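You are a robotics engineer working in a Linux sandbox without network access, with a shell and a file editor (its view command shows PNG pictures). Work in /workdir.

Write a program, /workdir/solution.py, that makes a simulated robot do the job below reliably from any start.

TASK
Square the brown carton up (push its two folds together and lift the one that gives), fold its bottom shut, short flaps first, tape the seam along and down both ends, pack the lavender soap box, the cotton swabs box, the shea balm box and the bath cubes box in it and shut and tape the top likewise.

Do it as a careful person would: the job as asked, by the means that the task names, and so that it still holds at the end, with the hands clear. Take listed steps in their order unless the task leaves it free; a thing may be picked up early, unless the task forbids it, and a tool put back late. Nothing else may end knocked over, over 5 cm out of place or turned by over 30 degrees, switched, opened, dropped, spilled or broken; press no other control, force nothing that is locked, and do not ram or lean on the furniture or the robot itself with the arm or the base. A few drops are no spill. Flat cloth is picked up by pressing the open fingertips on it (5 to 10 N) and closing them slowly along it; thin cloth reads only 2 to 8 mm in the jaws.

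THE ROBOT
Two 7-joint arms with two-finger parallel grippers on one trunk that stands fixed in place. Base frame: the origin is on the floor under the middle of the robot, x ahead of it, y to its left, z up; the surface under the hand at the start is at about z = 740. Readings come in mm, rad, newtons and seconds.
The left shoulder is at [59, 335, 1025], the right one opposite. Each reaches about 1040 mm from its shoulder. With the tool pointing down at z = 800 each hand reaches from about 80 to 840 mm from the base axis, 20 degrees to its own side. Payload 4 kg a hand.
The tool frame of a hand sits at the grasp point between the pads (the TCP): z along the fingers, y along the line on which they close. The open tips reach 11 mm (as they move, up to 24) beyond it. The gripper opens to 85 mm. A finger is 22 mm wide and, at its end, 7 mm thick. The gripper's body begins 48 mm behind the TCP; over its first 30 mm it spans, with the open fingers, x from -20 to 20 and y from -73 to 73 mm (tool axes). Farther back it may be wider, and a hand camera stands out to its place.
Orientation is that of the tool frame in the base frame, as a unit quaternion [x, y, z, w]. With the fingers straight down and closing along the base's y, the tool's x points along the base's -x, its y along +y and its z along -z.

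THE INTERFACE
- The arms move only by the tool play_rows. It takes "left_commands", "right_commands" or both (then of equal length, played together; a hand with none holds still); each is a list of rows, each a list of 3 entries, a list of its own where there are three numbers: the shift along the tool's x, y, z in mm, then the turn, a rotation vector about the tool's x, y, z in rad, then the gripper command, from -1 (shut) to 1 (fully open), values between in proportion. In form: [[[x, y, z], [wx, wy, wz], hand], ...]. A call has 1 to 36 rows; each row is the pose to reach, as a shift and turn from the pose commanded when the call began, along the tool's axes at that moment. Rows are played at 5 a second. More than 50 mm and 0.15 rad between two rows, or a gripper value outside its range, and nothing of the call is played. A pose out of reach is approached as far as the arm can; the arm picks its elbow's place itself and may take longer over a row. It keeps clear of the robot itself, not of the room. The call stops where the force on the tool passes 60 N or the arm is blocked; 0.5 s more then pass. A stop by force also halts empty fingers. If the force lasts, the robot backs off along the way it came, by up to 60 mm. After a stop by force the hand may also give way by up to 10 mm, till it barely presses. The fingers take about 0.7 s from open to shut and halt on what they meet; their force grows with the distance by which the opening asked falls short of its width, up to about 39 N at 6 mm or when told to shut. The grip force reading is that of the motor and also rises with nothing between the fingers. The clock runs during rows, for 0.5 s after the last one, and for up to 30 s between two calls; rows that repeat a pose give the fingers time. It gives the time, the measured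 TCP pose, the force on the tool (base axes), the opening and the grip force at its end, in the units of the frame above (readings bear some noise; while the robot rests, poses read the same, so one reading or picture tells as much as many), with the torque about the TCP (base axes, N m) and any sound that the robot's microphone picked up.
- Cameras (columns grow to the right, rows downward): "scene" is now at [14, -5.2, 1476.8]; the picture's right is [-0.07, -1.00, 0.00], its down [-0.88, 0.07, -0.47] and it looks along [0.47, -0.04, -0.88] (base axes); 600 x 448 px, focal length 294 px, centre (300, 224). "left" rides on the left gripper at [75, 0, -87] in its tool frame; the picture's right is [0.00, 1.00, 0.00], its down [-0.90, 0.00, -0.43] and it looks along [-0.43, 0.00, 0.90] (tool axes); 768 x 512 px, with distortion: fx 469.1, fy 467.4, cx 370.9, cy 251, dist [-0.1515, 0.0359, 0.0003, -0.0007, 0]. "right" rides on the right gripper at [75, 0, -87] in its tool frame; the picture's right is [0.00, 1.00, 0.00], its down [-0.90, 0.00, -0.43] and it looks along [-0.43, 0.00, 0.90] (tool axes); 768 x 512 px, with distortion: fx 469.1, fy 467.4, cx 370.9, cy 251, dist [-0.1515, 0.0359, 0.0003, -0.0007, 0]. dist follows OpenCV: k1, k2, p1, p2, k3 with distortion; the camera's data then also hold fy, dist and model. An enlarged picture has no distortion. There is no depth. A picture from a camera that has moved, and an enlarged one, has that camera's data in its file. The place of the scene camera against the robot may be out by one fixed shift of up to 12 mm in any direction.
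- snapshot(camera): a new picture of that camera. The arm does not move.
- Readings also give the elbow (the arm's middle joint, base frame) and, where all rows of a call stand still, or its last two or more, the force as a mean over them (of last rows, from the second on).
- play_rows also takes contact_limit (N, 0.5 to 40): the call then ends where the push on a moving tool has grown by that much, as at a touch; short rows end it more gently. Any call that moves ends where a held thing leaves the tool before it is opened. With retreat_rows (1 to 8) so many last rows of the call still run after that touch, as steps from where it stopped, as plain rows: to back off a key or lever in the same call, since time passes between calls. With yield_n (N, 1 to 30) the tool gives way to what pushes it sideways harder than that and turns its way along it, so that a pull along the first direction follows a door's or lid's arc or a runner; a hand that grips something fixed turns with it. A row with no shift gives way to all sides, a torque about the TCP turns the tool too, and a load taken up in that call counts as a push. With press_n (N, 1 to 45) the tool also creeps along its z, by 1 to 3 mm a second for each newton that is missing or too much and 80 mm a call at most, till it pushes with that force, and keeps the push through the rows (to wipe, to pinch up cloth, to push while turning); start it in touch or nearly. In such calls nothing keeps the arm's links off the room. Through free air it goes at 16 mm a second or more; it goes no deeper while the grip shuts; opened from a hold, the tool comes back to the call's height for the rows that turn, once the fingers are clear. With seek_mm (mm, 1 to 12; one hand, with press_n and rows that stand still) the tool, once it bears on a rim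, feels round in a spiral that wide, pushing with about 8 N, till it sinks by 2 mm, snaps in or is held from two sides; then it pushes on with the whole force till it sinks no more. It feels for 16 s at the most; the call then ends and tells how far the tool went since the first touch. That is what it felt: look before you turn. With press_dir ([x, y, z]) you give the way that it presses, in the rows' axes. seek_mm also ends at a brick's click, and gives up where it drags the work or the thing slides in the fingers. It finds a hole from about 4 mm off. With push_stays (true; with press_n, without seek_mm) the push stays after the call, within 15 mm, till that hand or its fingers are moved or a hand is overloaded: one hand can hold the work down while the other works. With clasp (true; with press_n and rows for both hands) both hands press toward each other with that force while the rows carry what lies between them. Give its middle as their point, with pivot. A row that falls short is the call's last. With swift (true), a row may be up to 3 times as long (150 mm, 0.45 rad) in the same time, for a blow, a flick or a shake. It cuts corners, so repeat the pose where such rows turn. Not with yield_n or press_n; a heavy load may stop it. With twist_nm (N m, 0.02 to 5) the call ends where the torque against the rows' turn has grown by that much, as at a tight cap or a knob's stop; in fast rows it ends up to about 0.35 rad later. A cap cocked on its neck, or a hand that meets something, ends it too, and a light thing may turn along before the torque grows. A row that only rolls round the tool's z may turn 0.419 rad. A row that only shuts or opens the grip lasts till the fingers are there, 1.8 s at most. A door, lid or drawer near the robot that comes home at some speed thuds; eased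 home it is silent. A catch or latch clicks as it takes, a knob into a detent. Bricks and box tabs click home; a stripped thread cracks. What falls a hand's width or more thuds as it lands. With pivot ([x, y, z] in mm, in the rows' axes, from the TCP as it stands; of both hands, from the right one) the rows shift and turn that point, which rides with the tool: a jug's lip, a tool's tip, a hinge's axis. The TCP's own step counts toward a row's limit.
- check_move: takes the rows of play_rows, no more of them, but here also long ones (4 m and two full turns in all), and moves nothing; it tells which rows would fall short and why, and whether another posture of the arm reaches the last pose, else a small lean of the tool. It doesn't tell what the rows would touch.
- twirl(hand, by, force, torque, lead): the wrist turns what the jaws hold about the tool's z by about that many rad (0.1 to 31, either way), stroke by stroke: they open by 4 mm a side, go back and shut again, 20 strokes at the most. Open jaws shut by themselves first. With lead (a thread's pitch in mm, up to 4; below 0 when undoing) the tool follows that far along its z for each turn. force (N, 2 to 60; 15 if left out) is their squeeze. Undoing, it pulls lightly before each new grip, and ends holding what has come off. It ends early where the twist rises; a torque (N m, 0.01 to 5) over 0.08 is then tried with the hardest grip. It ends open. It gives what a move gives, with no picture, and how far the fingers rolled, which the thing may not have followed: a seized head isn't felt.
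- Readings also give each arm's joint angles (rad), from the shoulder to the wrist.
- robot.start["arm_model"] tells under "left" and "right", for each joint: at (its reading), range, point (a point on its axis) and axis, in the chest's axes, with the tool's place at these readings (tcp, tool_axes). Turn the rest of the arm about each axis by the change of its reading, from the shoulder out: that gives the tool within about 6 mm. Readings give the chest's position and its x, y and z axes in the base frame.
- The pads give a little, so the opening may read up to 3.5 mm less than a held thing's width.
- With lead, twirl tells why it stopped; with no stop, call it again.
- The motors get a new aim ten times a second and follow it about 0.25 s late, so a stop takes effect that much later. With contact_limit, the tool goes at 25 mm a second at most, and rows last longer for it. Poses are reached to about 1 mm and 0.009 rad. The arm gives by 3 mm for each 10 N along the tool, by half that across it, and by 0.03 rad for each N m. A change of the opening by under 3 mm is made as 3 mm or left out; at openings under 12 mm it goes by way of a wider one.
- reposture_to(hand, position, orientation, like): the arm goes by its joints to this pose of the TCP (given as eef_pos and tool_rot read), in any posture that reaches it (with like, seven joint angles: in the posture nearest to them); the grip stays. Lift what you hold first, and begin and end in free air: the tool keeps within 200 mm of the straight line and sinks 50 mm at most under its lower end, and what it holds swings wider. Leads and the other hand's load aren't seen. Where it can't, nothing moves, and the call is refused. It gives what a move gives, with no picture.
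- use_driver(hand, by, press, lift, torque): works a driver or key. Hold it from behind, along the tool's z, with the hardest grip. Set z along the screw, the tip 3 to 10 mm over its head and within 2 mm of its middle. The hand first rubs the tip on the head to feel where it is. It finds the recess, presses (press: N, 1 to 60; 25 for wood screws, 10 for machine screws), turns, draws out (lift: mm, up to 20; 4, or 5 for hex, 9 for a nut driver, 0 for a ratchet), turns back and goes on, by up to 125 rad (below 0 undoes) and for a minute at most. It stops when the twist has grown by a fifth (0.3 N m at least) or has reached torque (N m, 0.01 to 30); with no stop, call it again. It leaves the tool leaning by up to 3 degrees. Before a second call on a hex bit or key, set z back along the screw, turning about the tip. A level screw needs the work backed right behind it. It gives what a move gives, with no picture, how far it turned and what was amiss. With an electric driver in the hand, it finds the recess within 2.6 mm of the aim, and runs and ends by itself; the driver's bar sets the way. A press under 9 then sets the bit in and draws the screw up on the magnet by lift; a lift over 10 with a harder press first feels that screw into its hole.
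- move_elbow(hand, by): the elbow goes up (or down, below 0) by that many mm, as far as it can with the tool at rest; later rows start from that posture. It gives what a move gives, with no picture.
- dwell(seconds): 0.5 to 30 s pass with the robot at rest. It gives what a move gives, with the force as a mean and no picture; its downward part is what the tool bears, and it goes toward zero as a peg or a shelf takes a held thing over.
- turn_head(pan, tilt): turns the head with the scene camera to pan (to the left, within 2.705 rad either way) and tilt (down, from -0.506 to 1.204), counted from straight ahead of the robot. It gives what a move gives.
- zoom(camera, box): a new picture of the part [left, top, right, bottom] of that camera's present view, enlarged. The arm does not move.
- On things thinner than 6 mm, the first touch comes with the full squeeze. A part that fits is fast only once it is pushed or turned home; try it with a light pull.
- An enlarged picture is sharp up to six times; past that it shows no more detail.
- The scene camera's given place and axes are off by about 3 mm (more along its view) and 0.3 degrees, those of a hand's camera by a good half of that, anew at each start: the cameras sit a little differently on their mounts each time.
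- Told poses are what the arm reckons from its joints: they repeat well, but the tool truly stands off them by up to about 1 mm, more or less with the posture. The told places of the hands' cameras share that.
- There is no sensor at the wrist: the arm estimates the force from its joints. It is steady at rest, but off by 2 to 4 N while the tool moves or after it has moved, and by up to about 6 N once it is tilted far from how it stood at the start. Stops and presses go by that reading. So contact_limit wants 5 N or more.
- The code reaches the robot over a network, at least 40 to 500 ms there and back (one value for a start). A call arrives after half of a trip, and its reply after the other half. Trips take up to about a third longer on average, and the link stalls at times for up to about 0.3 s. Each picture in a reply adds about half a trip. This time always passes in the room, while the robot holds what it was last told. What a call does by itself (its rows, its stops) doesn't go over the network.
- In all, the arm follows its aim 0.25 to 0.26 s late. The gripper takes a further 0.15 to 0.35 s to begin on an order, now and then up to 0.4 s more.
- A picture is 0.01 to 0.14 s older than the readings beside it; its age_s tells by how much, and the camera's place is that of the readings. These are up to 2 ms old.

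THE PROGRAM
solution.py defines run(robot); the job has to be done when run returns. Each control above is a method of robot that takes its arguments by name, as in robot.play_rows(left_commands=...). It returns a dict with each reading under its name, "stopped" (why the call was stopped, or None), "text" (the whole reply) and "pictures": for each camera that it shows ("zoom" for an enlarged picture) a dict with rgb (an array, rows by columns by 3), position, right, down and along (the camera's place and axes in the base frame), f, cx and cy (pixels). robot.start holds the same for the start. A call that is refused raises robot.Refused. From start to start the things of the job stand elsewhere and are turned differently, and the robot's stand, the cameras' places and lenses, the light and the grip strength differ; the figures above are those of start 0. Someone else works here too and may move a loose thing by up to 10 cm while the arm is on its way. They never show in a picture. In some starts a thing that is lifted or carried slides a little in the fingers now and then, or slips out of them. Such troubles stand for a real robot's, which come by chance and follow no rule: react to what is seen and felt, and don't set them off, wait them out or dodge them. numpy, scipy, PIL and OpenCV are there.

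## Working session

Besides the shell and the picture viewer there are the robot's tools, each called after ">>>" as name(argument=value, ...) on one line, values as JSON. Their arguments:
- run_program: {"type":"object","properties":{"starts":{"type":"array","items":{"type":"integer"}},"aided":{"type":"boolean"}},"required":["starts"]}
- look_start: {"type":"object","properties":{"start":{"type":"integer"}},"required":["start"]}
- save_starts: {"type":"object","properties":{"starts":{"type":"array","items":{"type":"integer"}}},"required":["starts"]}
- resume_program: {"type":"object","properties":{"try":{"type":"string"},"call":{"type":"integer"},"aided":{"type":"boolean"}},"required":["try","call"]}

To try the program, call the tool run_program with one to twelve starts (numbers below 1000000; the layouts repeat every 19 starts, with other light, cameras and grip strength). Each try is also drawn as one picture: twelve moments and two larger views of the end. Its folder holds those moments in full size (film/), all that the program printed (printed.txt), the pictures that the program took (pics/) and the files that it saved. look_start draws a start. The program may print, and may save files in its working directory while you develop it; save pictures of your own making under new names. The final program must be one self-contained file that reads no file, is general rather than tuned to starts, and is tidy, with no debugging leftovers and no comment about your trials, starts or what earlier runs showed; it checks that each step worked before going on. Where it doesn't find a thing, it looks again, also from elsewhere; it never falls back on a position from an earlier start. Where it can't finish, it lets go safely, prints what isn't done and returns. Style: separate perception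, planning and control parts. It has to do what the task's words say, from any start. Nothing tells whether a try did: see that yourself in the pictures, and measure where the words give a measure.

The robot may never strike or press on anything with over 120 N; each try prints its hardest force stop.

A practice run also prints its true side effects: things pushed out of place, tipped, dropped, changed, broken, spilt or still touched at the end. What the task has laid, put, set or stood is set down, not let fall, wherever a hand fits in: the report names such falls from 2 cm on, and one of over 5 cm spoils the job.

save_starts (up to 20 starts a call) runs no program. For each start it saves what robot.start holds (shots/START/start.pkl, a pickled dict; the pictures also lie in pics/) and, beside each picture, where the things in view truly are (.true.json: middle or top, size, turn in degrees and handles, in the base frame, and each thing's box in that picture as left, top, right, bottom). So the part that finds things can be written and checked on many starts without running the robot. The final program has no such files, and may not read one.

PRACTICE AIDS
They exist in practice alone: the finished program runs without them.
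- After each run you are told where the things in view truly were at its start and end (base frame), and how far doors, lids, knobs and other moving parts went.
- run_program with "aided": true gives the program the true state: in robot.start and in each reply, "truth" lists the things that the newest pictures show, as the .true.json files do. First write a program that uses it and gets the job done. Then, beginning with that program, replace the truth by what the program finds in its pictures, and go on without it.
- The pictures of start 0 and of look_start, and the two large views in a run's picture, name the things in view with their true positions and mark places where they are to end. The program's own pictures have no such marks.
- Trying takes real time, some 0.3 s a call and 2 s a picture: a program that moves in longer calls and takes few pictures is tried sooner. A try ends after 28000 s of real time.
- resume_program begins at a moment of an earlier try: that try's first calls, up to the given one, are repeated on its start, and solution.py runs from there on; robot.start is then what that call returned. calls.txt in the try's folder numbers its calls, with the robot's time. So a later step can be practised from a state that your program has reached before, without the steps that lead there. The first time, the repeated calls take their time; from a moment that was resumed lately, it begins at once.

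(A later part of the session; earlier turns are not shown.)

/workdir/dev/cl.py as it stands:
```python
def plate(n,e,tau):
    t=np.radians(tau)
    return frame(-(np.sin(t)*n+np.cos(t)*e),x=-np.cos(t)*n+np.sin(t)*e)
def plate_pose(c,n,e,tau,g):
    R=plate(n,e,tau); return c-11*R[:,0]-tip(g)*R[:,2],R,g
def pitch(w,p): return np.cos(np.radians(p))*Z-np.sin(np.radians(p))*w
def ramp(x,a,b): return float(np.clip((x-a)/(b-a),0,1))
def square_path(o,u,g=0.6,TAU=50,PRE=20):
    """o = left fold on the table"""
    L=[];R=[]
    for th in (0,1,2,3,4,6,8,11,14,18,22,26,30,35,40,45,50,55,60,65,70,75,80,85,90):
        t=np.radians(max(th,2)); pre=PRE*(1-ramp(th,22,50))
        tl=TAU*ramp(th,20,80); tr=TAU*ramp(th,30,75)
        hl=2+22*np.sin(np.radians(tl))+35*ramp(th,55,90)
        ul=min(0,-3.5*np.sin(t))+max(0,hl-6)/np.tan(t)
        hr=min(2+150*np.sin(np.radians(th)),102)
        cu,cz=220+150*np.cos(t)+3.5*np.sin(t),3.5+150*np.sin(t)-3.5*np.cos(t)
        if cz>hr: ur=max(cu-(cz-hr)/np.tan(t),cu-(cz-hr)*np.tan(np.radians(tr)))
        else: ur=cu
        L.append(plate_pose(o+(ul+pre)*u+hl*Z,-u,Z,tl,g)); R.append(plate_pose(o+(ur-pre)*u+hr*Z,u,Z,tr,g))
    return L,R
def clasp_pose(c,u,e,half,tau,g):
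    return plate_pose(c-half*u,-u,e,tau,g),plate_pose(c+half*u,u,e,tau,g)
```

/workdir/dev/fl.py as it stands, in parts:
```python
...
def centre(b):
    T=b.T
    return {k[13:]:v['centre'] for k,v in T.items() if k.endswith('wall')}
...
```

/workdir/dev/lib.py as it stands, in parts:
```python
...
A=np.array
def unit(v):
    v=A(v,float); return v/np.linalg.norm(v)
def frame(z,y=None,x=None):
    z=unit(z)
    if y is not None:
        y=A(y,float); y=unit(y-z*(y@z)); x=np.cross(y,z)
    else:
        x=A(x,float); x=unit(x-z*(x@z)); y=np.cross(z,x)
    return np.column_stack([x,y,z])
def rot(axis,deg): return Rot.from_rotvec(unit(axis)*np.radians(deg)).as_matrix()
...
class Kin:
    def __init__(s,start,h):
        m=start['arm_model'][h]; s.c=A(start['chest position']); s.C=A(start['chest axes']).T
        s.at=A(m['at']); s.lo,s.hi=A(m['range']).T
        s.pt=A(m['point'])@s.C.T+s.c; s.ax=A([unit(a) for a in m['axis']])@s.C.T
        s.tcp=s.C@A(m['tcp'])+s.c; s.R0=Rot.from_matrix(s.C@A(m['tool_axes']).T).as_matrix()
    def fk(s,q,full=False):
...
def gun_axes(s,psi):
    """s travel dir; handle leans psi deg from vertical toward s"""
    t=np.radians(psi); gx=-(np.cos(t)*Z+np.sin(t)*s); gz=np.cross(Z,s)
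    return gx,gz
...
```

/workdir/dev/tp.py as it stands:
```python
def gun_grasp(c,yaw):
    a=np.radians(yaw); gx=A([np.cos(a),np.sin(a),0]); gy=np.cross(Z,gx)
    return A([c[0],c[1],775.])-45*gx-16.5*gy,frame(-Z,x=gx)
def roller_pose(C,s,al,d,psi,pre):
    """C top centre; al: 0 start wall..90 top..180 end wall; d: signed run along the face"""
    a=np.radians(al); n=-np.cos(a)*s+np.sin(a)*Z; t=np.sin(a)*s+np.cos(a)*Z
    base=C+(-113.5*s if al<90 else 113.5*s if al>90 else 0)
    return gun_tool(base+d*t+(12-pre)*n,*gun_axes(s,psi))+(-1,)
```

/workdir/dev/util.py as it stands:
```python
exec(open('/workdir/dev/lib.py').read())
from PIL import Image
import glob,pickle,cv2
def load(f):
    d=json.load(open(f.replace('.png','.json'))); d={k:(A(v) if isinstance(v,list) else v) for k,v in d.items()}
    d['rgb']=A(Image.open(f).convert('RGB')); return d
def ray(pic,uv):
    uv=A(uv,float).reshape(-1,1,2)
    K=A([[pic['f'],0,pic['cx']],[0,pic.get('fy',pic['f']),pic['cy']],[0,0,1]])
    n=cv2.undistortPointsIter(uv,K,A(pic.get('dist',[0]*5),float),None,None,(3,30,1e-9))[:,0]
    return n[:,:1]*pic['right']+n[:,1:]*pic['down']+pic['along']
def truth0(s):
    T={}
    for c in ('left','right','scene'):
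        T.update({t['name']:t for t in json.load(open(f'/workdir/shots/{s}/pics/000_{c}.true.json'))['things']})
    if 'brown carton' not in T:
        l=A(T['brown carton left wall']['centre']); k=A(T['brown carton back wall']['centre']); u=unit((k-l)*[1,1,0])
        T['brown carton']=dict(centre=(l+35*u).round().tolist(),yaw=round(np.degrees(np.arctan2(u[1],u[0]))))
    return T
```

```bash
cd /workdir && cat > dev/lays.py <<'E'
exec(open('/workdir/dev/util.py').read())
EDGE=[343,250,196,247,229,340,244,193,199,238,202,250,193,253,295,292,250,337,271]
GUN=[(545,-559,-2),(455,-505,-15),(405,-575,-10),(465,-525,-3),(394,-576,7),(551,-559,10),(455,-610,-3),(390,-495,-8),(380,-680,0),(450,-555,-8),(390,-520,0),(420,-705,0),(381,-550,-3),(473,-555,-1),(510,-485,12),(490,-545,-15),(440,-450,15),(485,-652,-15),(450,-450,-5)]
LB={5:((730,-121),(835,-520)),13:((724,-10),(805,-415)),14:((775,80),(706,-334)),17:((730,-25),(694,-445))}
def layout(s):
    T=truth0(s)
    if 'carton leaflet' in T:
        l=T['carton leaflet']; a=np.radians(l['yaw']); u=A([np.cos(a),np.sin(a),0]); c=A(l['centre'])*[1,1,0]+740*Z-96*np.cross(Z,u)
    else:
        p,q=[A([*v,740.]) for v in LB[s]]; u=unit(q-p); c=(p+q)/2
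    t=T['grey goods tray']
    return dict(edge=EDGE[s],gun=GUN[s],leaf=(c,u),tray=(A(t['centre']),t['yaw']),carton=(A(T['brown carton']['centre']),T['brown carton']['yaw']),T=T)
E
cat > dev/t3.py <<'E'
exec(open('/workdir/dev/lays.py').read()); exec(open('/workdir/dev/cl.py').read()); exec(open('/workdir/dev/tp.py').read())
from multiprocessing import Pool
S=A([59,-335,1025.]); L1,L2=421,314.4
def segd(P,a,b):
    t=np.clip(np.sum((P-a)*(b-a),-1)/np.sum((b-a)**2,-1),0,1)[...,None]
    return np.linalg.norm(P-a-t*(b-a),axis=-1)
PH=np.radians(np.arange(-10,101,10))
def leafd(P,L):
    c,u=L; w=np.cross(Z,u); e=unit(0.5*w+Z); n=np.cross(u,e); d=P-c
    return np.sqrt(np.maximum(0,np.abs(d@u)-210)**2+np.maximum(0,d@e-297)**2+(d@n)**2)
def rectd(P,c,yaw,hx,hy):
    u=rot(Z,yaw)@X; w=np.cross(Z,u); d=P-c
    return np.hypot(np.maximum(0,np.abs(d@u)-hx),np.maximum(0,np.abs(d@w)-hy))
def evalu(L,az,beta,Cs,ps,gxo=-45,cam=-1,dep=75):
    s=rot(Z,az)@X; b=np.radians(beta); out=np.full((len(Cs),len(PH)),9.); lf=np.full(len(Cs),1e3)
    for top in (920,848):
      for r,psi in ((-s*140-Z*45,ps[0]),(-s*110+Z*12,ps[1]),(s*115+Z*12,ps[1]),(s*125,ps[2]),(s*125-Z*dep,ps[2]),(s*145-Z*dep,36)):
        gx,gz=gun_axes(s,psi); gy=np.cross(gz,gx); G=np.column_stack([gx,gy,gz]); ro=Cs+top*Z+r
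        p=ro+G@(A([gxo,-16.5,5])-A([142.5,-48.5,0])); R=frame(-gz*np.cos(b)+gx*np.sin(b),x=cam*(gx*np.cos(b)+gz*np.sin(b))); hend=ro+G@A([-292,32,0.])
        z=R[:,2]; W=p-309*z; d=np.linalg.norm(W-S,axis=1,keepdims=True); ok=(d[:,0]<733)&(d[:,0]>245)
        n=(W-S)/d; d=np.clip(d,245,733); up=Z-n*n[:,2:]; up/=np.linalg.norm(up,axis=1,keepdims=True); o=np.cross(n,up)
        a=(L1**2+d*d-L2**2)/(2*d); rr=np.sqrt(L1**2-a*a)
        E=(S+a*n)[:,None]+rr[:,None]*(np.cos(PH)[:,None]*up[:,None]+np.sin(PH)[:,None]*o[:,None])
        j4=np.pi-np.arccos((L1**2+L2**2-d*d)/(2*L1*L2)); j6=np.arccos(np.clip((W[:,None]-E)@z/L2,-1,1))
        m=np.minimum(2.04-j6,np.minimum(2.53-j4,j4-0.3)); cl=E[...,2]-960
        for P,q in ((hend,20),(p,25),(p-60*z,60),(p-130*z,42),(p-97*z+80*R[:,0],22),(p-220*z,42),(W,48),(ro+G@A([-104.5,59,0]),56)):
            if P is not W and q!=42: cl=np.minimum(cl,segd(P[:,None],S,E)-48-q)
            cl=np.minimum(cl,segd(P,S,S-130*Z)[:,None]-50-q)
            cl=np.minimum(cl,np.hypot(np.maximum(0,P[:,0]-170),np.maximum(0,P[:,2]-897))[:,None]-q)
            lf=np.minimum(lf,leafd(P,L['leaf'])-q)
        for f in (0.25,0.5): cl=np.minimum(cl,leafd(W[:,None]+f*(E-W[:,None]),L['leaf'])-48-10)
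        out=np.minimum(out,np.where(ok[:,None],np.minimum(m,cl/150),-1))
    w=np.cross(Z,s); P=Cs[:,None]+740*Z+A([a*113.5*s+b_*78.5*w for a in np.linspace(-1,1,9) for b_ in (-1,1)]+[a*113.5*s+b_*78.5*w for a in (-1,1) for b_ in (-.5,0,.5)])
    c,u=L['leaf']
    fit=(P[...,0].min(1)>L['edge']-10)&(rectd(P,*L['tray'],100,140).min(1)>15)&((P-c)@np.cross(Z,u)<-25).all(1)
    return np.where(fit,np.minimum(out.max(1),(lf-10)/150),-2),PH[out.argmax(1)]
Cs=A([[x,y,0.] for x in range(330,600,10) for y in range(-300,-30,15)])
def best(a):
    s,beta,ps,gxo=a; L=layout(s); r=[]
    for az in range(175,260,5):
        m,ph=evalu(L,az,beta,Cs,ps,gxo); i=m.argmax(); r.append((m[i],az,Cs[i,0],Cs[i,1],np.degrees(ph[i])))
    return max(r)
if __name__=='__main__':
    cases=[(0,(0,20,52),-45),(0,(12,20,52),-45),(15,(0,20,52),-45),(15,(12,20,52),-45),(25,(12,20,52),-45)]
    with Pool(2) as P:
        for s in range(19):
            print('%2d'%s,' | '.join('%5.2f %d %d %d %2.0f'%r for r in P.map(best,[(s,*c) for c in cases])))
E
python3 dev/t3.py; python3 -c "
exec(open('/workdir/dev/util.py').read()); print(truth0(0)['carton leaflet'])"
```

```text
 0  0.32 185 530 -240 40 |  0.43 200 510 -150 70 |  0.24 200 490 -165 40 |  0.40 200 520 -195 80 |  0.38 210 490 -165 70
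 1  0.25 205 470 -195 70 |  0.34 215 450 -105 70 |  0.22 215 440 -135 70 |  0.35 215 460 -150 80 |  0.37 215 470 -150 70
 2  0.17 240 340 -45 80 |  0.21 240 350 -45 80 |  0.19 230 380 -90 70 |  0.32 230 400 -45 60 |  0.37 215 480 -105 70
 3  0.18 205 460 -255 80 |  0.24 200 480 -270 70 |  0.21 225 400 -120 80 |  0.33 225 420 -105 80 |  0.37 215 480 -105 70
 4 -0.00 210 420 -300 80 |  0.09 210 430 -300 80 |  0.09 225 390 -240 90 |  0.17 225 400 -180 80 |  0.29 235 380 -150 90
 5  0.31 180 530 -285 40 |  0.41 200 510 -135 60 |  0.24 200 490 -165 40 |  0.39 205 500 -165 70 |  0.38 210 490 -165 70
 6  0.19 230 380 -45 70 |  0.26 230 390 -45 60 |  0.21 220 420 -135 70 |  0.34 220 450 -45 60 |  0.38 210 490 -165 70
 7  0.04 210 420 -300 80 |  0.10 210 440 -300 80 |  0.12 245 330 -135 90 |  0.20 245 330 -60 80 |  0.36 230 410 -45 70
 8 -0.05 195 450 -300 40 |  0.03 195 460 -300 50 |  0.11 230 370 -210 90 |  0.18 220 420 -240 80 |  0.30 215 460 -165 40
 9  0.09 240 360 -105 80 |  0.18 200 480 -285 70 |  0.18 225 400 -150 80 |  0.27 220 430 -165 80 |  0.37 215 470 -150 70
10  0.11 245 330 -45 80 |  0.19 205 460 -240 80 |  0.18 235 360 -75 70 |  0.29 240 360 -45 80 |  0.36 220 460 -75 70
11 -0.09 250 360 -120 80 | -0.02 200 440 -300 60 |  0.08 235 370 -120 80 |  0.19 235 370 -120 80 |  0.30 230 400 -165 70
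12 -0.10 205 420 -300 70 |  0.00 205 430 -300 70 |  0.07 225 380 -255 90 |  0.14 220 410 -255 70 |  0.26 230 410 -180 80
13  0.32 180 530 -285 40 |  0.42 195 520 -195 70 |  0.24 200 490 -165 40 |  0.40 200 520 -195 80 |  0.38 210 490 -165 70
14  0.29 195 500 -210 60 |  0.38 195 520 -180 60 |  0.24 200 490 -165 40 |  0.40 200 520 -195 80 |  0.38 210 490 -165 70
15  0.24 195 500 -240 60 |  0.34 195 510 -240 70 |  0.24 200 490 -165 40 |  0.39 205 500 -165 70 |  0.38 210 490 -165 70
16  0.19 230 380 -75 80 |  0.24 230 400 -60 70 |  0.21 220 420 -135 70 |  0.35 220 450 -45 60 |  0.38 210 490 -165 70
17  0.23 195 490 -270 70 |  0.30 195 510 -240 70 |  0.23 200 490 -180 40 |  0.38 205 500 -180 80 |  0.37 205 510 -195 70
18  0.15 200 470 -285 80 |  0.24 200 480 -270 70 |  0.21 220 420 -135 70 |  0.34 220 440 -135 80 |  0.37 215 470 -150 70
{'name': 'carton leaflet', 'centre': [877.0, -251.0, 873.0], 'size': [420.0, 193.0, 265.0], 'yaw': -92.0, 'tilt': 0, 'foot_top_z': [740.0, 1005.0], 'box': [288, 23, 428, 130]}
```

```bash
cd /workdir
python3 - <<'E'
exec(open('/workdir/dev/util.py').read())
import collections
S=collections.defaultdict(set)
for s in range(19):
    for n,t in truth0(s).items():
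        if 'size' in t and 'foot_top_z' in t: S[n].add((tuple(t['size']),tuple(t['foot_top_z'])))
    st=pickle.load(open(f'/workdir/shots/{s}/start.pkl','rb'))
    print(s,st['left_eef_pos'],st['right_eef_pos'],st['head pan, tilt'],st['pictures']['scene']['f'],st['chest position'])
for n,v in S.items(): print(n,v)
E
grep -h -i "stop" runs/03[6-9]*/printed.txt | head; tail -5 runs/040_start0/calls.txt
```

```text
0 [504.7, 201.1, 1011.3] [507.3, -194.8, 1048.9] [-0.075, 1.079] 294.3 [-0.1, -0.2, 1025.0]
1 [486.8, 241.3, 1072.2] [437.0, -143.8, 1059.8] [-0.01, 1.038] 235.5 [-0.2, -0.2, 1024.8]
2 [524.2, 142.0, 976.9] [504.7, -201.9, 996.3] [-0.007, 1.042] 266.3 [0.1, 0.0, 1024.8]
3 [506.9, 337.4, 1024.1] [435.6, -147.9, 1067.3] [0.04, 0.997] 224.4 [0.2, -0.1, 1024.7]
4 [503.2, 203.9, 1049.1] [490.0, -313.3, 1056.5] [-0.162, 1.134] 255.5 [-0.1, 0.0, 1025.0]
5 [443.2, 122.6, 1067.0] [477.5, -257.6, 1011.5] [0.016, 0.937] 258.8 [0.0, 0.3, 1024.6]
6 [513.5, 263.2, 1051.9] [491.4, -233.0, 988.5] [0.089, 0.958] 257.1 [0.0, -0.0, 1025.0]
7 [476.8, 260.7, 1051.5] [518.7, -162.5, 1022.1] [0.164, 1.115] 283.8 [0.2, -0.0, 1024.8]
8 [458.3, 38.0, 992.4] [517.1, -354.6, 989.0] [-0.243, 1.119] 274.3 [-0.1, 0.0, 1024.8]
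9 [515.8, 169.9, 1014.8] [494.9, -314.5, 1045.3] [0.003, 0.988] 239.1 [0.1, 0.0, 1024.6]
10 [507.3, 296.2, 1017.7] [522.9, -149.3, 985.7] [0.024, 1.077] 247.5 [-0.0, -0.0, 1024.7]
11 [533.3, 104.1, 1019.6] [484.5, -246.5, 1003.7] [-0.115, 0.96] 228.4 [0.1, 0.1, 1024.7]
12 [513.3, 178.6, 1046.5] [536.5, -354.9, 1018.1] [-0.173, 1.087] 292.6 [-0.1, 0.2, 1024.8]
13 [433.0, 156.3, 1068.3] [486.3, -242.6, 1049.0] [-0.119, 1.005] 234.5 [-0.2, -0.1, 1024.7]
14 [566.4, 306.8, 989.1] [438.7, -138.4, 1080.6] [-0.003, 0.974] 277.0 [0.0, 0.1, 1024.9]
15 [445.6, 114.9, 1053.9] [495.1, -225.0, 977.1] [-0.024, 0.96] 272.5 [0.1, 0.0, 1024.9]
16 [492.0, 232.6, 1071.5] [521.2, -153.1, 1035.7] [0.0, 1.063] 262.9 [0.1, 0.0, 1024.7]
17 [442.3, 124.5, 1041.9] [489.3, -392.1, 1053.2] [-0.197, 0.874] 276.2 [0.0, 0.2, 1024.7]
18 [494.2, 227.8, 1020.5] [525.9, -135.8, 1017.4] [0.054, 0.99] 295.8 [-0.1, 0.0, 1024.8]
brown carton {((220.0, 101.0, 4.0), (740.0, 743.0))}
lavender soap box {((56.0, 85.0, 34.0), (744.0, 778.0))}
cotton swabs box {((50.0, 80.0, 40.0), (744.0, 784.0))}
shea balm box {((48.0, 48.0, 40.0), (744.0, 784.0))}
bath cubes box {((42.0, 90.0, 36.0), (744.0, 780.0))}
grey goods tray {((200.0, 280.0, 12.0), (740.0, 752.0))}
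carton leaflet {((420.0, 193.0, 265.0), (740.0, 1005.0))}
red tape gun {((307.0, 125.0, 58.0), (740.0, 798.0))}
STOP stopped in row 4 (left hand): the held thing left the tool; the commanded pose is now the measured one
98 237.2 s play_rows
99 240.9 s play_rows
100 242.6 s play_rows
101 242.7 s snapshot
102 242.9 s zoom
```

```bash
mkdir -p /workdir/dev/s && cd /workdir/dev/s && cat > 0_base.py <<'E'
"""Square a flat carton up, shut and tape its bottom, pack four boxes, shut and tape its top.

The file has five parts: geometry, perception, planning, control and the job itself.
Lengths are in mm and angles in degrees unless a name says otherwise; places are in the base frame.
"""
import itertools
from dataclasses import dataclass, replace

import cv2
import numpy as np
from scipy import ndimage, optimize
from scipy.spatial.transform import Rotation

# ======================================================================================
# Geometry
# ======================================================================================

X, Y, Z = np.eye(3)
TABLE = 740.0
HANDS = ("left", "right")

# The carton. Heights count from the table it stands on.
BOARD = 3.5
HALF_LONG, HALF_SHORT = 110.0, 75.0             # from the middle to the hinges
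OUT_LONG, OUT_SHORT = HALF_LONG + BOARD, HALF_SHORT + BOARD
WALL, FLAP = 101.0, 76.0
SHORT_DROP = 4.0                                # the short flaps are hinged this much lower
RIM_INVERTED = FLAP + WALL                      # the upper hinges while it stands on its top flaps
RIM_UPRIGHT = BOARD + WALL                      # and while it stands on its taped bottom
FLOOR = 2 * BOARD
FLAT_LEFT, FLAT_RIGHT = -HALF_LONG, HALF_LONG + 2 * HALF_SHORT
FLAT_HALF = WALL / 2 + FLAP

# The tape gun in its own frame: x to the nose, z up as it lies, origin in its middle plane.
GUN_PLANE = 29.0
GUN_GRIP = np.array([-45.0, -16.5, 5.0])
GUN_ROLLER = np.array([142.5, -48.5, 0.0])
GUN_HUB = np.array([38.0, 10.5, 0.0])
GUN_BUTT = np.array([-150.0, -16.5, 0.0])
ROLLER_RADIUS, ROLL_RADIUS, HANDLE_WIDTH = 12.0, 53.5, 22.0

# The goods: width, length and height.
GOODS = {
    "bath cubes box": (42.0, 90.0, 36.0),
    "lavender soap box": (56.0, 85.0, 34.0),
    "cotton swabs box": (50.0, 80.0, 40.0),
    "shea balm box": (48.0, 48.0, 40.0),
}
TRAY_FLOOR = 4.0

# The hand.
FULL_GAP = 85.0
PAD_HALF, PAD_THICK = 11.0, 6.5


class Trouble(Exception):
    """A step did not work."""


def unit(v):
    v = np.asarray(v, float)
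    return v / np.linalg.norm(v)


def sin(angle):
    return np.sin(np.radians(angle))


def cos(angle):
    return np.cos(np.radians(angle))


def ramp(x, start, end):
    """0 at start, 1 at end, and level beyond them."""
    return float(np.clip((x - start) / (end - start), 0, 1))


def wrap(angle, period=360.0):
    return (angle + period / 2) % period - period / 2


def spin(axis, angle):
    return Rotation.from_rotvec(unit(axis) * np.radians(angle)).as_matrix()


def axes(z, x):
    """The rotation whose third column is z and whose first is nearest to x."""
    z = unit(z)
    x = unit(x - z * (x @ z))
    return np.column_stack([x, np.cross(z, x), z])


def leaning(out, tilt, camera):
    """A hand that points down, its wrist leaning toward `out`, with its camera toward `camera`."""
    return spin(np.cross(Z, out), tilt) @ axes(-Z, camera)


def tip_length(gap):
    """How far the fingertips reach beyond the TCP at this opening."""
    return 11 + 13.5 * np.sqrt(max(0.0, 1 - (gap / FULL_GAP) ** 2))


@dataclass(frozen=True)
class Place:
    """Where a thing stands on the table: u is its own x axis, w its own y axis."""
    x: float
    y: float
    yaw: float

    @property
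    def u(self):
        return np.array([cos(self.yaw), sin(self.yaw), 0.0])

    @property
    def w(self):
        return np.cross(Z, self.u)

    @property
    def frame(self):
        return np.column_stack([self.u, self.w, Z])

    def at(self, u=0.0, w=0.0, height=0.0):
        return np.array([self.x, self.y, TABLE + height]) + u * self.u + w * self.w

    def shifted(self, u=0.0, w=0.0, turn=0.0):
        return Place(*self.at(u, w)[:2], self.yaw + turn)

    def toward(self, other, share):
        return Place(self.x + share * (other.x - self.x), self.y + share * (other.y - self.y),
                     self.yaw + share * wrap(other.yaw - self.yaw))

    def distance(self, other):
        return float(np.hypot(self.x - other.x, self.y - other.y))

    def near(self, other, distance, angle):
        return self.distance(other) <= distance and abs(wrap(self.yaw - other.yaw)) <= angle


@dataclass(frozen=True, eq=False)
class Pose:
    """A TCP position, the tool's axes as columns, and the opening of the fingers."""
    p: np.ndarray
    R: np.ndarray
    gap: float

    @staticmethod
    def touching(point, R, gap, x=0.0, y=0.0):
        """The pose that puts the spot (x, y) of the fingertips' end plane on the point."""
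        return Pose(point - R @ np.array([x, y, tip_length(gap)]), R, gap)

    def moved(self, shift):
        return replace(self, p=self.p + shift)

    def opened(self, gap):
        return replace(self, gap=gap)

    def level(self, z):
        return self.moved((z - self.p[2]) * Z)

    def turn_to(self, other):
        """The rotation vector to another pose, in this one's axes (rad)."""
        return Rotation.from_matrix(self.R.T @ other.R).as_rotvec()

    def toward(self, other, share):
        turn = Rotation.from_rotvec(share * self.turn_to(other)).as_matrix()
        return Pose(self.p + share * (other.p - self.p), self.R @ turn, other.gap)


class ArmModel:
    """The kinematics of one arm, from the model that the robot tells."""

    def __init__(self, start, hand):
        told = start["arm_model"][hand]
        origin, chest = np.array(start["chest position"]), np.array(start["chest axes"]).T
        self.side = 1 if hand == "left" else -1
        self.zero = np.array(told["at"])
        self.low, self.high = np.array(told["range"]).T
        self.points = np.array(told["point"]) @ chest.T + origin
        self.joint_axes = np.array([unit(a) for a in told["axis"]]) @ chest.T
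        self.tcp = chest @ np.array(told["tcp"]) + origin
        self.tool = Rotation.from_matrix(chest @ np.array(told["tool_axes"]).T).as_matrix()
        self.shoulder, elbow, wrist = self.points[[1, 3, 5]]
        self.upper, self.fore = np.linalg.norm(elbow - self.shoulder), np.linalg.norm(wrist - elbow)
        self.hand = np.linalg.norm(self.tcp - wrist)

    def forward(self, q):
        """The TCP, the tool's axes, and a point and the axis of each joint."""
        R, t, points, joint_axes = np.eye(3), np.zeros(3), [], []
        turns = Rotation.from_rotvec(self.joint_axes * (q - self.zero)[:, None]).as_matrix()
        for point, axis, turn in zip(self.points, self.joint_axes, turns):
            points.append(R @ point + t)
            joint_axes.append(R @ axis)
            t, R = t + R @ (point - turn @ point), R @ turn
        return R @ self.tcp + t, R @ self.tool, np.array(points), np.array(joint_axes)

    def follow(self, q, pose):
        """The joints after the least motion from q toward the pose, and whether they get there."""
        for _ in range(20):
            p, R, points, joint_axes = self.forward(q)
            error = np.r_[(pose.p - p) / 300, Rotation.from_matrix(pose.R @ R.T).as_rotvec()]
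            if np.linalg.norm(error) < 1e-3:
                return q, True
            J = np.vstack([np.cross(joint_axes, p - points).T / 300, joint_axes.T])
            dq = J.T @ np.linalg.solve(J @ J.T + 1e-3 * np.eye(6), error)
            q = np.clip(q + dq * min(1.0, 0.4 / np.abs(dq).max()), self.low, self.high)
        return q, False

    def elbows(self, wrists, swivels):
        """The elbow for each wrist point and each swivel from straight up toward the arm's own side."""
        line = wrists - self.shoulder
        span = np.linalg.norm(line, axis=-1, keepdims=True)
        line = line / span
        span = np.clip(span, abs(self.upper - self.fore) + 1, self.upper + self.fore - 1)
        up = Z - line * line[..., 2:]
        up /= np.linalg.norm(up, axis=-1, keepdims=True)
        out = self.side * np.cross(up, line)
        along = (self.upper ** 2 + span ** 2 - self.fore ** 2) / (2 * span)
        radius = np.sqrt(self.upper ** 2 - along ** 2)
        swing = cos(swivels)[:, None] * up[..., None, :] + sin(swivels)[:, None] * out[..., None, :]
        return (self.shoulder + along * line)[..., None, :] + radius[..., None] * swing
E
cat > 2_plan.py <<'E'


# ======================================================================================
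# Planning: hand poses for each manoeuvre, and where on the table to do them
# ======================================================================================

FOLD_GAP = 68.0             # the fingers' spread on the flat carton and on its end walls
CLASP_HALF = 108.0          # a clasp aims this far from the middle, so that it squeezes gently
CLASP_TILT, TURN_TILT = 50.0, 12.0
HOLD_SIDE = 33.0            # the hand on the short flaps leaves this room for the first long flap
START_LEAN, TOP_LEAN, END_LEAN, CUT_LEAN = 10.0, 20.0, 54.0, 34.0
START_DEPTH, END_DEPTH = 48.0, 74.0
STACK_OFFSET, GRIP_DEPTH = 49.0, 18.0

# The carton's section about the clasped point as (away from the robot, up), before each quarter turn.
QUARTER_TURNS = {
    "open": ((-FLAT_HALF, FLAT_HALF), (-OUT_SHORT, OUT_SHORT)),
    "inverted": ((-OUT_SHORT, OUT_SHORT), (-FLAT_HALF, WALL / 2 + BOARD)),
    "lying": ((-FLAT_HALF + 12, WALL / 2 + BOARD + 12), (-OUT_SHORT, OUT_SHORT)),
}


def slide_poses(flat, height):
    """Both hands on top of the flat carton."""
    return (Pose.touching(flat.at(FLAT_LEFT + 40, 0, height), axes(-Z, -flat.u), FOLD_GAP),
            Pose.touching(flat.at(FLAT_RIGHT - 40, 0, height), axes(-Z, flat.u), FOLD_GAP))


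def left_fold_pose(flat, tilt, push):
    """The left fingers against the fold that stays on the table."""
    spot = flat.at(FLAT_LEFT + push, 0, 1.5 + 2 * PAD_HALF * sin(tilt))
    return Pose.touching(spot, leaning(-flat.u, tilt, -flat.u), FOLD_GAP, x=-PAD_HALF)


def right_fold_pose(flat, angle, push=0.0, press=0.0, hooked=False):
    """The right fingers on the fold that rises, with the end walls at this angle to the table.

    The near finger keeps to the wall; on the way up the far one swings over the top to press on it.
    """
    u, w = flat.u, flat.w
    dip, swing = (1.0, 1.0) if hooked else (ramp(angle, 45, 62), ramp(angle, 60, 82))
    closing = cos(13 * dip) * (u * sin(55 * swing) - w * cos(55 * swing)) - sin(13 * dip) * Z
    fingers = -Z + np.tan(np.radians(5 * (1 - dip))) * u
    fingers = unit(fingers - closing * (fingers @ closing))
    side = np.cross(closing, fingers)
    R = axes(fingers, side * np.sign(side @ (u + w)))
    short = 2 * HALF_SHORT
    height = max(2.0, short * sin(angle) - 4 - press)
    along = HALF_LONG + short * cos(angle) + BOARD * sin(angle)
    if angle > 80:
        along -= max(0.0, BOARD + short * sin(angle) - height) * cos(angle) / sin(angle)
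    spot = flat.at(along - push, -FOLD_GAP / 2, height) - FOLD_GAP / 2 * closing
    return Pose.touching(spot, R, FOLD_GAP, x=-PAD_HALF)


def clasp_poses(middle, u, half, tilt, pitch=0.0):
    """Both hands against the end walls, leaning out by tilt and toward the robot by pitch."""
    up = cos(pitch) * Z - sin(pitch) * np.cross(Z, u)
    poses = []
    for out in (-u, u):
        R = axes(-sin(tilt) * out - cos(tilt) * up, -cos(tilt) * out + sin(tilt) * up)
        poses.append(Pose.touching(middle + half * out, R, FOLD_GAP, x=PAD_HALF))
    return tuple(poses)


def clasp_height(section, turned):
    """How high the clasped point is while the carton, turned by this angle, just touches the table."""
    return max(a * sin(turned) - b * cos(turned) for a, b in itertools.product(*section))


def pinch_pose(carton, rim, gap):
    """A hand astride the far long flap."""
    return Pose(carton.at(0, HALF_SHORT + BOARD / 2, rim + FLAP - 18), axes(-Z, -carton.u), gap)


def flap_point(hinge, out, angle, radius):
    """A point on the outer face of a flap that is folded in by this angle."""
    return hinge + radius * (cos(angle) * Z - sin(angle) * out) + BOARD * (cos(angle) * out + sin(angle) * Z)


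def short_flap_poses(carton, rim, left_angle, right_angle, back=0.0):
    """The shut left hand behind its short flap, and the open right hand astride the other one."""
    u, height, tilt = carton.u, rim - SHORT_DROP, 45.0
    hinge = carton.at(-HALF_LONG - back, HOLD_SIDE - 9, height)
    radius, edge = (56.0, -PAD_HALF) if left_angle <= 90 - tilt else (56.0 - 2 * PAD_HALF, PAD_HALF)
    left = Pose.touching(flap_point(hinge, -u, left_angle, radius), leaning(-u, tilt, -u), 0.0, x=edge)
    hinge = carton.at(HALF_LONG + back, HOLD_SIDE, height)
    spot = flap_point(hinge, u, right_angle, 62.0 + 5.5 * ramp(right_angle, 60, 90))
    right = Pose.touching(spot - FULL_GAP / 2 * u, axes(-Z, carton.w), FULL_GAP)
    return left, right


def long_flap_pose(carton, rim, side, angle, press=0.0, lead=0.0):
    """The fingertips on the top edge of the long flap on this side; lead takes them toward its hinge."""
    out, tilt = side * carton.w, 35.0
    hinge, R = carton.at(0, side * HALF_SHORT, rim), leaning(out, tilt, out)
    if angle <= 90 - tilt:
        pose = Pose.touching(flap_point(hinge, out, angle, FLAP), R, FULL_GAP / 2, x=-lead)
    else:
        pose = Pose.touching(flap_point(hinge, out, angle, FLAP - PAD_HALF - lead), R, FULL_GAP / 2, x=PAD_HALF)
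    return pose.moved(-press * Z)


def seam_hold_pose(carton, rim, press):
    """The left hand astride the seam, near the end that is taped last."""
    R = leaning(carton.u, 12, -carton.u)
    return Pose.touching(carton.at(62, 0, rim + BOARD - press), R, 72.0, x=-PAD_HALF)


def side_hold_pose(carton, rim, press):
    """The left hand on the near long flap, out of the gun's way."""
    R = leaning(-carton.w, 35, -carton.w)
    return Pose.touching(carton.at(-10, -56, rim + BOARD - press), R, 72.0, x=PAD_HALF)


@dataclass(frozen=True, eq=False)
class GunHold:
    """How the right hand holds the gun: the TCP and the tool's axes in the gun's frame."""
    p: np.ndarray
    R: np.ndarray

    @staticmethod
    def tilted(tilt):
        return GunHold(GUN_GRIP, leaning(-X, tilt, X))

    def hand(self, origin, frame, gap=0.0):
        """The hand's pose for the gun at this origin with these axes."""
        return Pose(origin + frame @ self.p, frame @ self.R, gap)

    def gun(self, pose):
        """The gun's origin and axes for the hand at this pose."""
        frame = pose.R @ self.R.T
        return pose.p - frame @ self.p, frame

    def lying(self, gun, gap):
        return self.hand(gun.at(0, 0, GUN_PLANE), gun.frame, gap)

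    def rolling(self, carton, rim, face, run, lean, press):
        """The roller on the seam: face is 0 on the first end wall, 90 on top and 180 on the last end wall.

        run counts along the face from the top edge or the top's middle, lean from upright toward the last end.
        """
        u = carton.u
        normal, ahead = sin(face) * Z - cos(face) * u, cos(face) * Z + sin(face) * u
        roller = carton.at(OUT_LONG * np.sign(face - 90), 0, rim + BOARD)
        roller = roller + run * ahead + (ROLLER_RADIUS - press) * normal
        frame = axes(carton.w, -cos(lean) * Z - sin(lean) * u)
        return self.hand(roller - frame @ GUN_ROLLER, frame)


def stack_pose(carton, end, base, size):
    """The left hand with a box at rest in this end of the carton, on a base of this height."""
    spot = carton.at(end * (STACK_OFFSET - 6), 0, FLOOR + base + size[2] - GRIP_DEPTH)
    return Pose.touching(spot, axes(-Z, -end * carton.u), size[0])


def box_pose(box, base, size, flip):
    """The left hand on a box whose x axis is its width; flip chooses the camera's side."""
    spot = box.at(0, flip * 6, base + size[2] - GRIP_DEPTH)
    return Pose.touching(spot, axes(-Z, flip * box.w), size[0])


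def outline(u0, u1, w0, w1, step=25.0):
    """Points round a rectangle, as (u, w)."""
    us, ws = (np.linspace(a, b, 2 + int((b - a) / step)) for a, b in ((u0, u1), (w0, w1)))
    return np.array([(u, w) for u in us for w in (w0, w1)] + [(u, w) for u in (u0, u1) for w in ws])


def line_distance(points, a, b):
    share = np.clip(np.sum((points - a) * (b - a), -1) / np.sum((b - a) ** 2, -1), 0, 1)
    return np.linalg.norm(points - a - share[..., None] * (b - a), axis=-1)


class SitePlanner:
    """Chooses places where the carton fits and both arms have room. Margins are in rad, or mm / 150."""

    SWIVELS = np.arange(0.0, 91.0, 10.0)
    CHEST_FRONT, CHEST_TOP = 170.0, 897.0

    def __init__(self, models, table):
        self.models, self.table = models, table
        self.sites = np.array([(x, y, 0.0) for x in range(320, 600, 10) for y in range(-340, -30, 10)])

    def margins(self, hand, pose, sites, load=()):
        """The margin of a pose that is shifted to each site, for each swivel of the elbow."""
        arm = self.models[hand]
        p, (side, _, along) = pose.p + sites, pose.R.T
        wrists = p - arm.hand * along
        elbows = arm.elbows(wrists, self.SWIVELS)
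        span = np.linalg.norm(wrists - arm.shoulder, axis=1)
        bend = (span ** 2 - arm.upper ** 2 - arm.fore ** 2) / (2 * arm.upper * arm.fore)
        elbow_joint = np.arccos(np.clip(bend, -1, 1))
        wrist_joint = np.arccos(np.clip((wrists[:, None] - elbows) @ along / arm.fore, -1, 1))
        joints = np.minimum(arm.high[3] - elbow_joint + 0.1, elbow_joint - 0.25 - np.maximum(0, bend - 1))
        joints = np.minimum(joints[:, None], arm.high[5] - wrist_joint)
        room = elbows[..., 2] - (TABLE + 220)
        balls = [(p, 25), (p - 60 * along, 60), (p - 97 * along + 80 * side, 22), (p - 130 * along, 42)]
        balls += [(point + sites, radius) for point, radius in load]
        for point, radius in balls:
            room = np.minimum(room, line_distance(point[:, None], arm.shoulder, elbows) - 48 - radius)
        for point, radius in balls + [(p - 220 * along, 42), (wrists, 48)]:
            chest = np.hypot(np.maximum(0, point[:, 0] - self.CHEST_FRONT), np.maximum(0, point[:, 2] - self.CHEST_TOP))
            post = line_distance(point, arm.shoulder, arm.shoulder - 130 * Z) - 50
            free = np.minimum(np.minimum(chest, post), self.table.leaflet_distance(point) - 10)
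            room = np.minimum(room, free[:, None] - radius)
        return np.minimum(joints, room / 150)

    def floor_margin(self, yaw, points, sites, spare):
        """The margin of an outline to the things on the table; negative where it has less than `spare`."""
        spots = sites[:, None, :2] + points @ Place(0, 0, yaw).frame[:2, :2].T
        return (self.table.clearance(spots).min(1) - spare) / 60

    def edge_margin(self, yaw, sites):
        corners = outline(-OUT_LONG, OUT_LONG, -OUT_SHORT, OUT_SHORT, 500) @ Place(0, 0, yaw).frame[:2, :2].T
        return (self.table.inside(sites[:, None, :2] + corners).min(1) + 12) / 80

    def turning_site(self, near, flat):
        """Where to tip the carton over, and the hands' pitch at the start; if flat, it is also opened there."""
        footprint = [outline(-185, 185, -FLAT_HALF, FLAT_HALF)]
        if flat:
            footprint = [outline(-OUT_LONG, FLAT_RIGHT, -FLAT_HALF, FLAT_HALF),
                         outline(FLAT_LEFT - 34, FLAT_RIGHT + 32, -45, 45)]
        best = (-np.inf,)
        for yaw, pitch in itertools.product((-102, -96, -90, -84, -78), (40, 30, 20)):
            origin = Place(0, 0, yaw)
            score = np.minimum(self.floor_margin(yaw, np.vstack(footprint), self.sites, 2),
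                               self.edge_margin(yaw, self.sites))
            poses = [clasp_poses(origin.at(0, 0, height), origin.u, half, CLASP_TILT, pitch - turned)
                     for height, turned in ((OUT_SHORT, 0), (FLAT_HALF, 0), (FLAT_HALF, 90), (70, 90))
                     for half in (CLASP_HALF, 135)]
            if flat:
                poses += [(left_fold_pose(origin, 30, 0), right_fold_pose(origin, angle)) for angle in (2, 96, 140)]
            for pair in poses:
                for hand, pose in zip(HANDS, pair):
                    score = np.minimum(score, self.margins(hand, pose, self.sites).max(1))
            away = np.hypot(self.sites[:, 0] - near.x, self.sites[:, 1] - near.y)
            score = np.minimum(score, 0.3) - away / 6000 - abs(yaw + 90) / 600 + pitch / 1500
            i = score.argmax()
            best = max(best, (score[i], *self.sites[i, :2], yaw, pitch))
        if best[0] < -0.1:
            raise Trouble("there is no room on the table to turn the carton over")
        return Place(*best[1:4]), best[4]

    def gun_hold(self, gun):
        """The most tilted hold, up to 25 degrees, in which the right arm reaches the gun."""
        for tilt in (25, 20, 15, 10, 5):
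            hold = GunHold.tilted(tilt)
            if self.margins("right", hold.lying(gun, 0), np.zeros((1, 3))).max() > 0.17:
                return hold
        return GunHold.tilted(0)

    def taping_margins(self, origin, hold, sites, rims):
        """The right arm's margin along the whole strip, for each swivel of its elbow."""
        result = np.inf
        for rim in rims:
            for face, run, lean, press in ((0, -START_DEPTH, START_LEAN, -15), (90, -HALF_LONG, TOP_LEAN, 0),
                                           (90, HALF_LONG, TOP_LEAN, 0), (180, 0, END_LEAN, 0),
                                           (180, END_DEPTH, END_LEAN, 0), (180, END_DEPTH, CUT_LEAN, -20)):
                pose = hold.rolling(origin, rim, face, run, lean, press)
                middle, frame = hold.gun(pose)
                load = ((middle + frame @ GUN_BUTT, 20), (middle + frame @ GUN_HUB, ROLL_RADIUS + 3))
                result = np.minimum(result, self.margins("right", pose, sites, load))
        return result

    def taping_site(self, hold, rim):
        """Where to shut and tape the carton, and to pack it if it stands upright."""
        best = (-np.inf,)
        for yaw in range(-170, -114, 5):
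            origin = Place(0, 0, yaw)
            score = np.minimum(self.floor_margin(yaw, outline(-OUT_LONG, OUT_LONG, -OUT_SHORT, OUT_SHORT), self.sites, 8),
                               self.edge_margin(yaw, self.sites))
            sites = self.sites[score > -0.1]
            score = np.minimum(score[score > -0.1], self.taping_margins(origin, hold, sites, [rim]).max(1))
            poses = [pair for angle in (0, 90) for pair in zip(HANDS, short_flap_poses(origin, rim, angle, angle))]
            poses += [(hand, long_flap_pose(origin, rim, side, angle).moved(lift * Z))
                      for hand, side in zip(HANDS, (-1, 1)) for angle, lift in ((0, 30), (90, 0))]
            poses += [("left", seam_hold_pose(origin, rim, press)) for press in (0, -75)]
            poses += [("left", side_hold_pose(origin, rim, 0))]
            if rim == RIM_UPRIGHT:
                poses += [("left", stack_pose(origin, end, 185, (50, 80, 40))) for end in (-1, 1)]
            for hand, pose in poses:
                score = np.minimum(score, self.margins(hand, pose, sites).max(1))
            if len(sites):
                i = score.argmax()
                best = max(best, (score[i], *sites[i, :2], yaw))
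        if best[0] < -0.05:
            raise Trouble("there is no room on the table to tape the carton")
        return Place(*best[1:])

    def taping_swivel(self, carton, hold, rim):
        site = np.array([[carton.x, carton.y, 0.0]])
        return self.SWIVELS[self.taping_margins(Place(0, 0, carton.yaw), hold, site, [rim])[0].argmax()]

    def slide_path(self, start, goal):
        """Places by which the flat carton gets to the goal with the most room."""
        points = outline(FLAT_LEFT, FLAT_RIGHT, -FLAT_HALF, FLAT_HALF)
        middle = (FLAT_LEFT + FLAT_RIGHT) / 2
        a, b = start.shifted(middle), goal.shifted(middle)
        best = None
        for turned, dx, dy in itertools.product((0.5, 0.15, 0.85), (0, -25, -50), (0, -25, 25)):
            half = a.toward(b, 0.5)
            via = Place(half.x + dx, half.y + dy, a.toward(b, turned).yaw)
            path = [p.toward(q, f).shifted(-middle) for p, q in ((a, via), (via, b)) for f in (0.25, 0.5, 0.75, 1)]
            room = [self.table.clearance(p.at()[:2] + points @ p.frame[:2, :2].T).min() for p in path]
            score = np.minimum(room, 25).sum() + 4 * min(min(room), 15) - np.hypot(dx, dy) / 10
            if best is None or score > best[0]:
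                best = (score, path)
        return best[1]
E
cat > 3_control.py <<'E'


# ======================================================================================
# Control
# ======================================================================================

class Arms:
    """Moves the hands through poses in the base frame and keeps track of what they were last told."""

    ROWS_PER_CALL = 36

    def __init__(self, robot, models):
        self.robot, self.models, self.reading = robot, models, robot.start
        self.told = {hand: self.measured(hand) for hand in HANDS}
        self.sounds = []

    def measured(self, hand):
        turn = Rotation.from_quat(self.reading[hand + "_tool_rot"]).as_matrix()
        return Pose(np.array(self.reading[hand + "_eef_pos"], float), turn, self.opening(hand))

    def opening(self, hand):
        return float(self.reading[hand + "_opening"])

    def joints(self, hand):
        return np.array(self.reading[hand + "_joint angles"], float)

    def force(self, hand):
        return np.array(self.reading[hand + "_ft_force"], float)

    def give(self, hand):
        """How far a load has pushed the hand off the pose it was told."""
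        return self.measured(hand).p - self.told[hand].p

    def _note(self, reading):
        self.reading = reading
        self.sounds += [line for line in reading["text"].splitlines() if line.startswith("heard")]

    def _adopt(self, hand):
        self.told[hand] = self.measured(hand).opened(self.told[hand].gap)

    def _rows(self, legs, step, turn):
        """Poses for each hand, row by row, through its waypoints; the hands pass their waypoints together."""
        now = {hand: self.told[hand] for hand in legs}
        rows = []
        for i in range(max(map(len, legs.values()))):
            goal = {hand: poses[min(i, len(poses) - 1)] for hand, poses in legs.items()}
            count = max(max(np.linalg.norm(goal[hand].p - now[hand].p) / step,
                            np.linalg.norm(now[hand].turn_to(goal[hand])) / turn) for hand in legs)
            count = max(1, int(np.ceil(count - 1e-6)))
            rows += [{hand: now[hand].toward(goal[hand], k / count) for hand in legs} for k in range(1, count + 1)]
            now = goal
        return rows

    def _play(self, rows, options):
        """One call. Returns the number of rows that were done, and why it stopped, if it did."""
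        commands = {}
        for hand in rows[0]:
            start = self.told[hand]
            commands[hand + "_commands"] = [
                [(start.R.T @ (row[hand].p - start.p)).tolist(), start.turn_to(row[hand]).tolist(),
                 float(np.clip(2 * row[hand].gap / FULL_GAP - 1, -1, 1))] for row in rows]
        try:
            self._note(self.robot.play_rows(**commands, **options))
        except self.robot.Refused as refusal:
            raise Trouble(f"a move was refused: {refusal}") from refusal
        stop = self.reading["stopped"]
        if not stop:
            self.told.update(rows[-1])
            short = [line for line in self.reading["text"].splitlines() if "out of reach" in line]
            for hand in rows[0]:
                if any(line.startswith(hand) for line in short):
                    self._adopt(hand)
            return len(rows), short[0] if short else None
        number = re.search(r"row (\d+)", stop)
        done = min(int(number.group(1)), len(rows)) if number else len(rows)
        self.told.update(rows[done - 1])
        for hand in HANDS:
            self._adopt(hand)
        return done, stop

    def move(self, left=None, right=None, step=45.0, turn=0.13, rest=0, **options):
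        """Play waypoints (or one pose) for one hand or both. Returns whether a touch ended it early."""
        legs = {hand: [poses] if isinstance(poses, Pose) else list(poses)
                for hand, poses in zip(HANDS, (left, right)) if poses is not None}
        rows = self._rows(legs, step, turn)
        rows += rows[-1:] * rest
        for _ in range(len(rows) + 4):
            if not rows:
                break
            before = dict(self.told)
            done, stop = self._play(rows[:self.ROWS_PER_CALL], options)
            if not stop:
                rows = rows[done:]
            elif "left the tool" in stop:
                # Fingers that come free of a load read like a loss, so go on; callers check what they carry.
                rest_of = [{**before, **row} for row in rows[done - 1:]]
                rows = self._rows({hand: [row[hand] for row in rest_of] for hand in HANDS}, step, turn)
            elif "contact_limit" in options and "out of reach" not in stop:
                return True
            else:
                raise Trouble(stop)
        return False

    def grip(self, hand, gap):
        self.move(**{hand: self.told[hand].opened(gap)}, rest=4)

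    def lift(self, left=None, right=None, step=30.0):
        """Shift the hands by these vectors."""
        shifts = {hand: shift for hand, shift in zip(HANDS, (left, right)) if shift is not None}
        self.move(**{hand: self.told[hand].moved(shift) for hand, shift in shifts.items()}, step=step)

    def _roll_path(self, hand, goal):
        """Waypoints to the goal that roll the way round for which the wrist has the room."""
        start = self.told[hand]
        upright = [spin_between(pose.R[:, 2], -Z) @ pose.R for pose in (start, goal)]
        roll = np.degrees(np.arctan2(np.cross(upright[0][:, 0], upright[1][:, 0])[2], upright[0][:, 0] @ upright[1][:, 0]))
        model, best = self.models[hand], None
        for angle in (roll, roll - 360 * np.sign(roll)):
            path = []
            for share in np.linspace(0, 1, 9)[1:]:
                along = unit((1 - share) * start.R[:, 2] + share * goal.R[:, 2])
                R = spin_between(-Z, along) @ spin(Z, share * angle) @ upright[0]
                path.append(Pose(start.p + share * (goal.p - start.p), R, goal.gap))
            q, fails = self.joints(hand), 0
            for pose in path:
                q, reached = model.follow(q, pose)
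                fails += not reached
            cost = fails + abs(angle) / 720 + 2 * max(0.0, abs(q[6]) - 2.7)
            if best is None or cost < best[0]:
                best = (cost, path)
        return best[1]

    def swing(self, left=None, right=None):
        """Go straight to poses in free air, however far the hands have to roll."""
        self.move(**{hand: self._roll_path(hand, goal) for hand, goal in zip(HANDS, (left, right)) if goal is not None},
                  turn=0.145)

    def set_elbow(self, hand, swivel):
        """Swing the elbow to this angle from straight up toward the arm's own side."""
        model, pose = self.models[hand], self.told[hand]
        wanted = model.elbows(pose.p - model.hand * pose.R[:, 2], np.array([swivel]))[0]
        rise = wanted[2] - self.reading[hand + "_elbow"][2]
        if abs(rise) > 15:
            try:
                self._note(self.robot.move_elbow(hand=hand, by=float(rise)))
            except self.robot.Refused as refusal:
                raise Trouble(f"the elbow could not be moved: {refusal}") from refusal
E
python3 - <<'E'
p='/workdir/dev/s/0_base.py'; s=open(p).read()
s=s.replace("import itertools\n","import itertools\nimport re\n")
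s=s.replace('''def axes(z, x):''','''def spin_between(a, b):
    """The least rotation that takes one unit vector to another."""
    normal = np.cross(a, b)
    if np.linalg.norm(normal) < 1e-9:
        return np.eye(3)
    return spin(normal, np.degrees(np.arctan2(np.linalg.norm(normal), a @ b)))


def axes(z, x):''')
open(p,'w').write(s)
E
```

```text
(no output)
```

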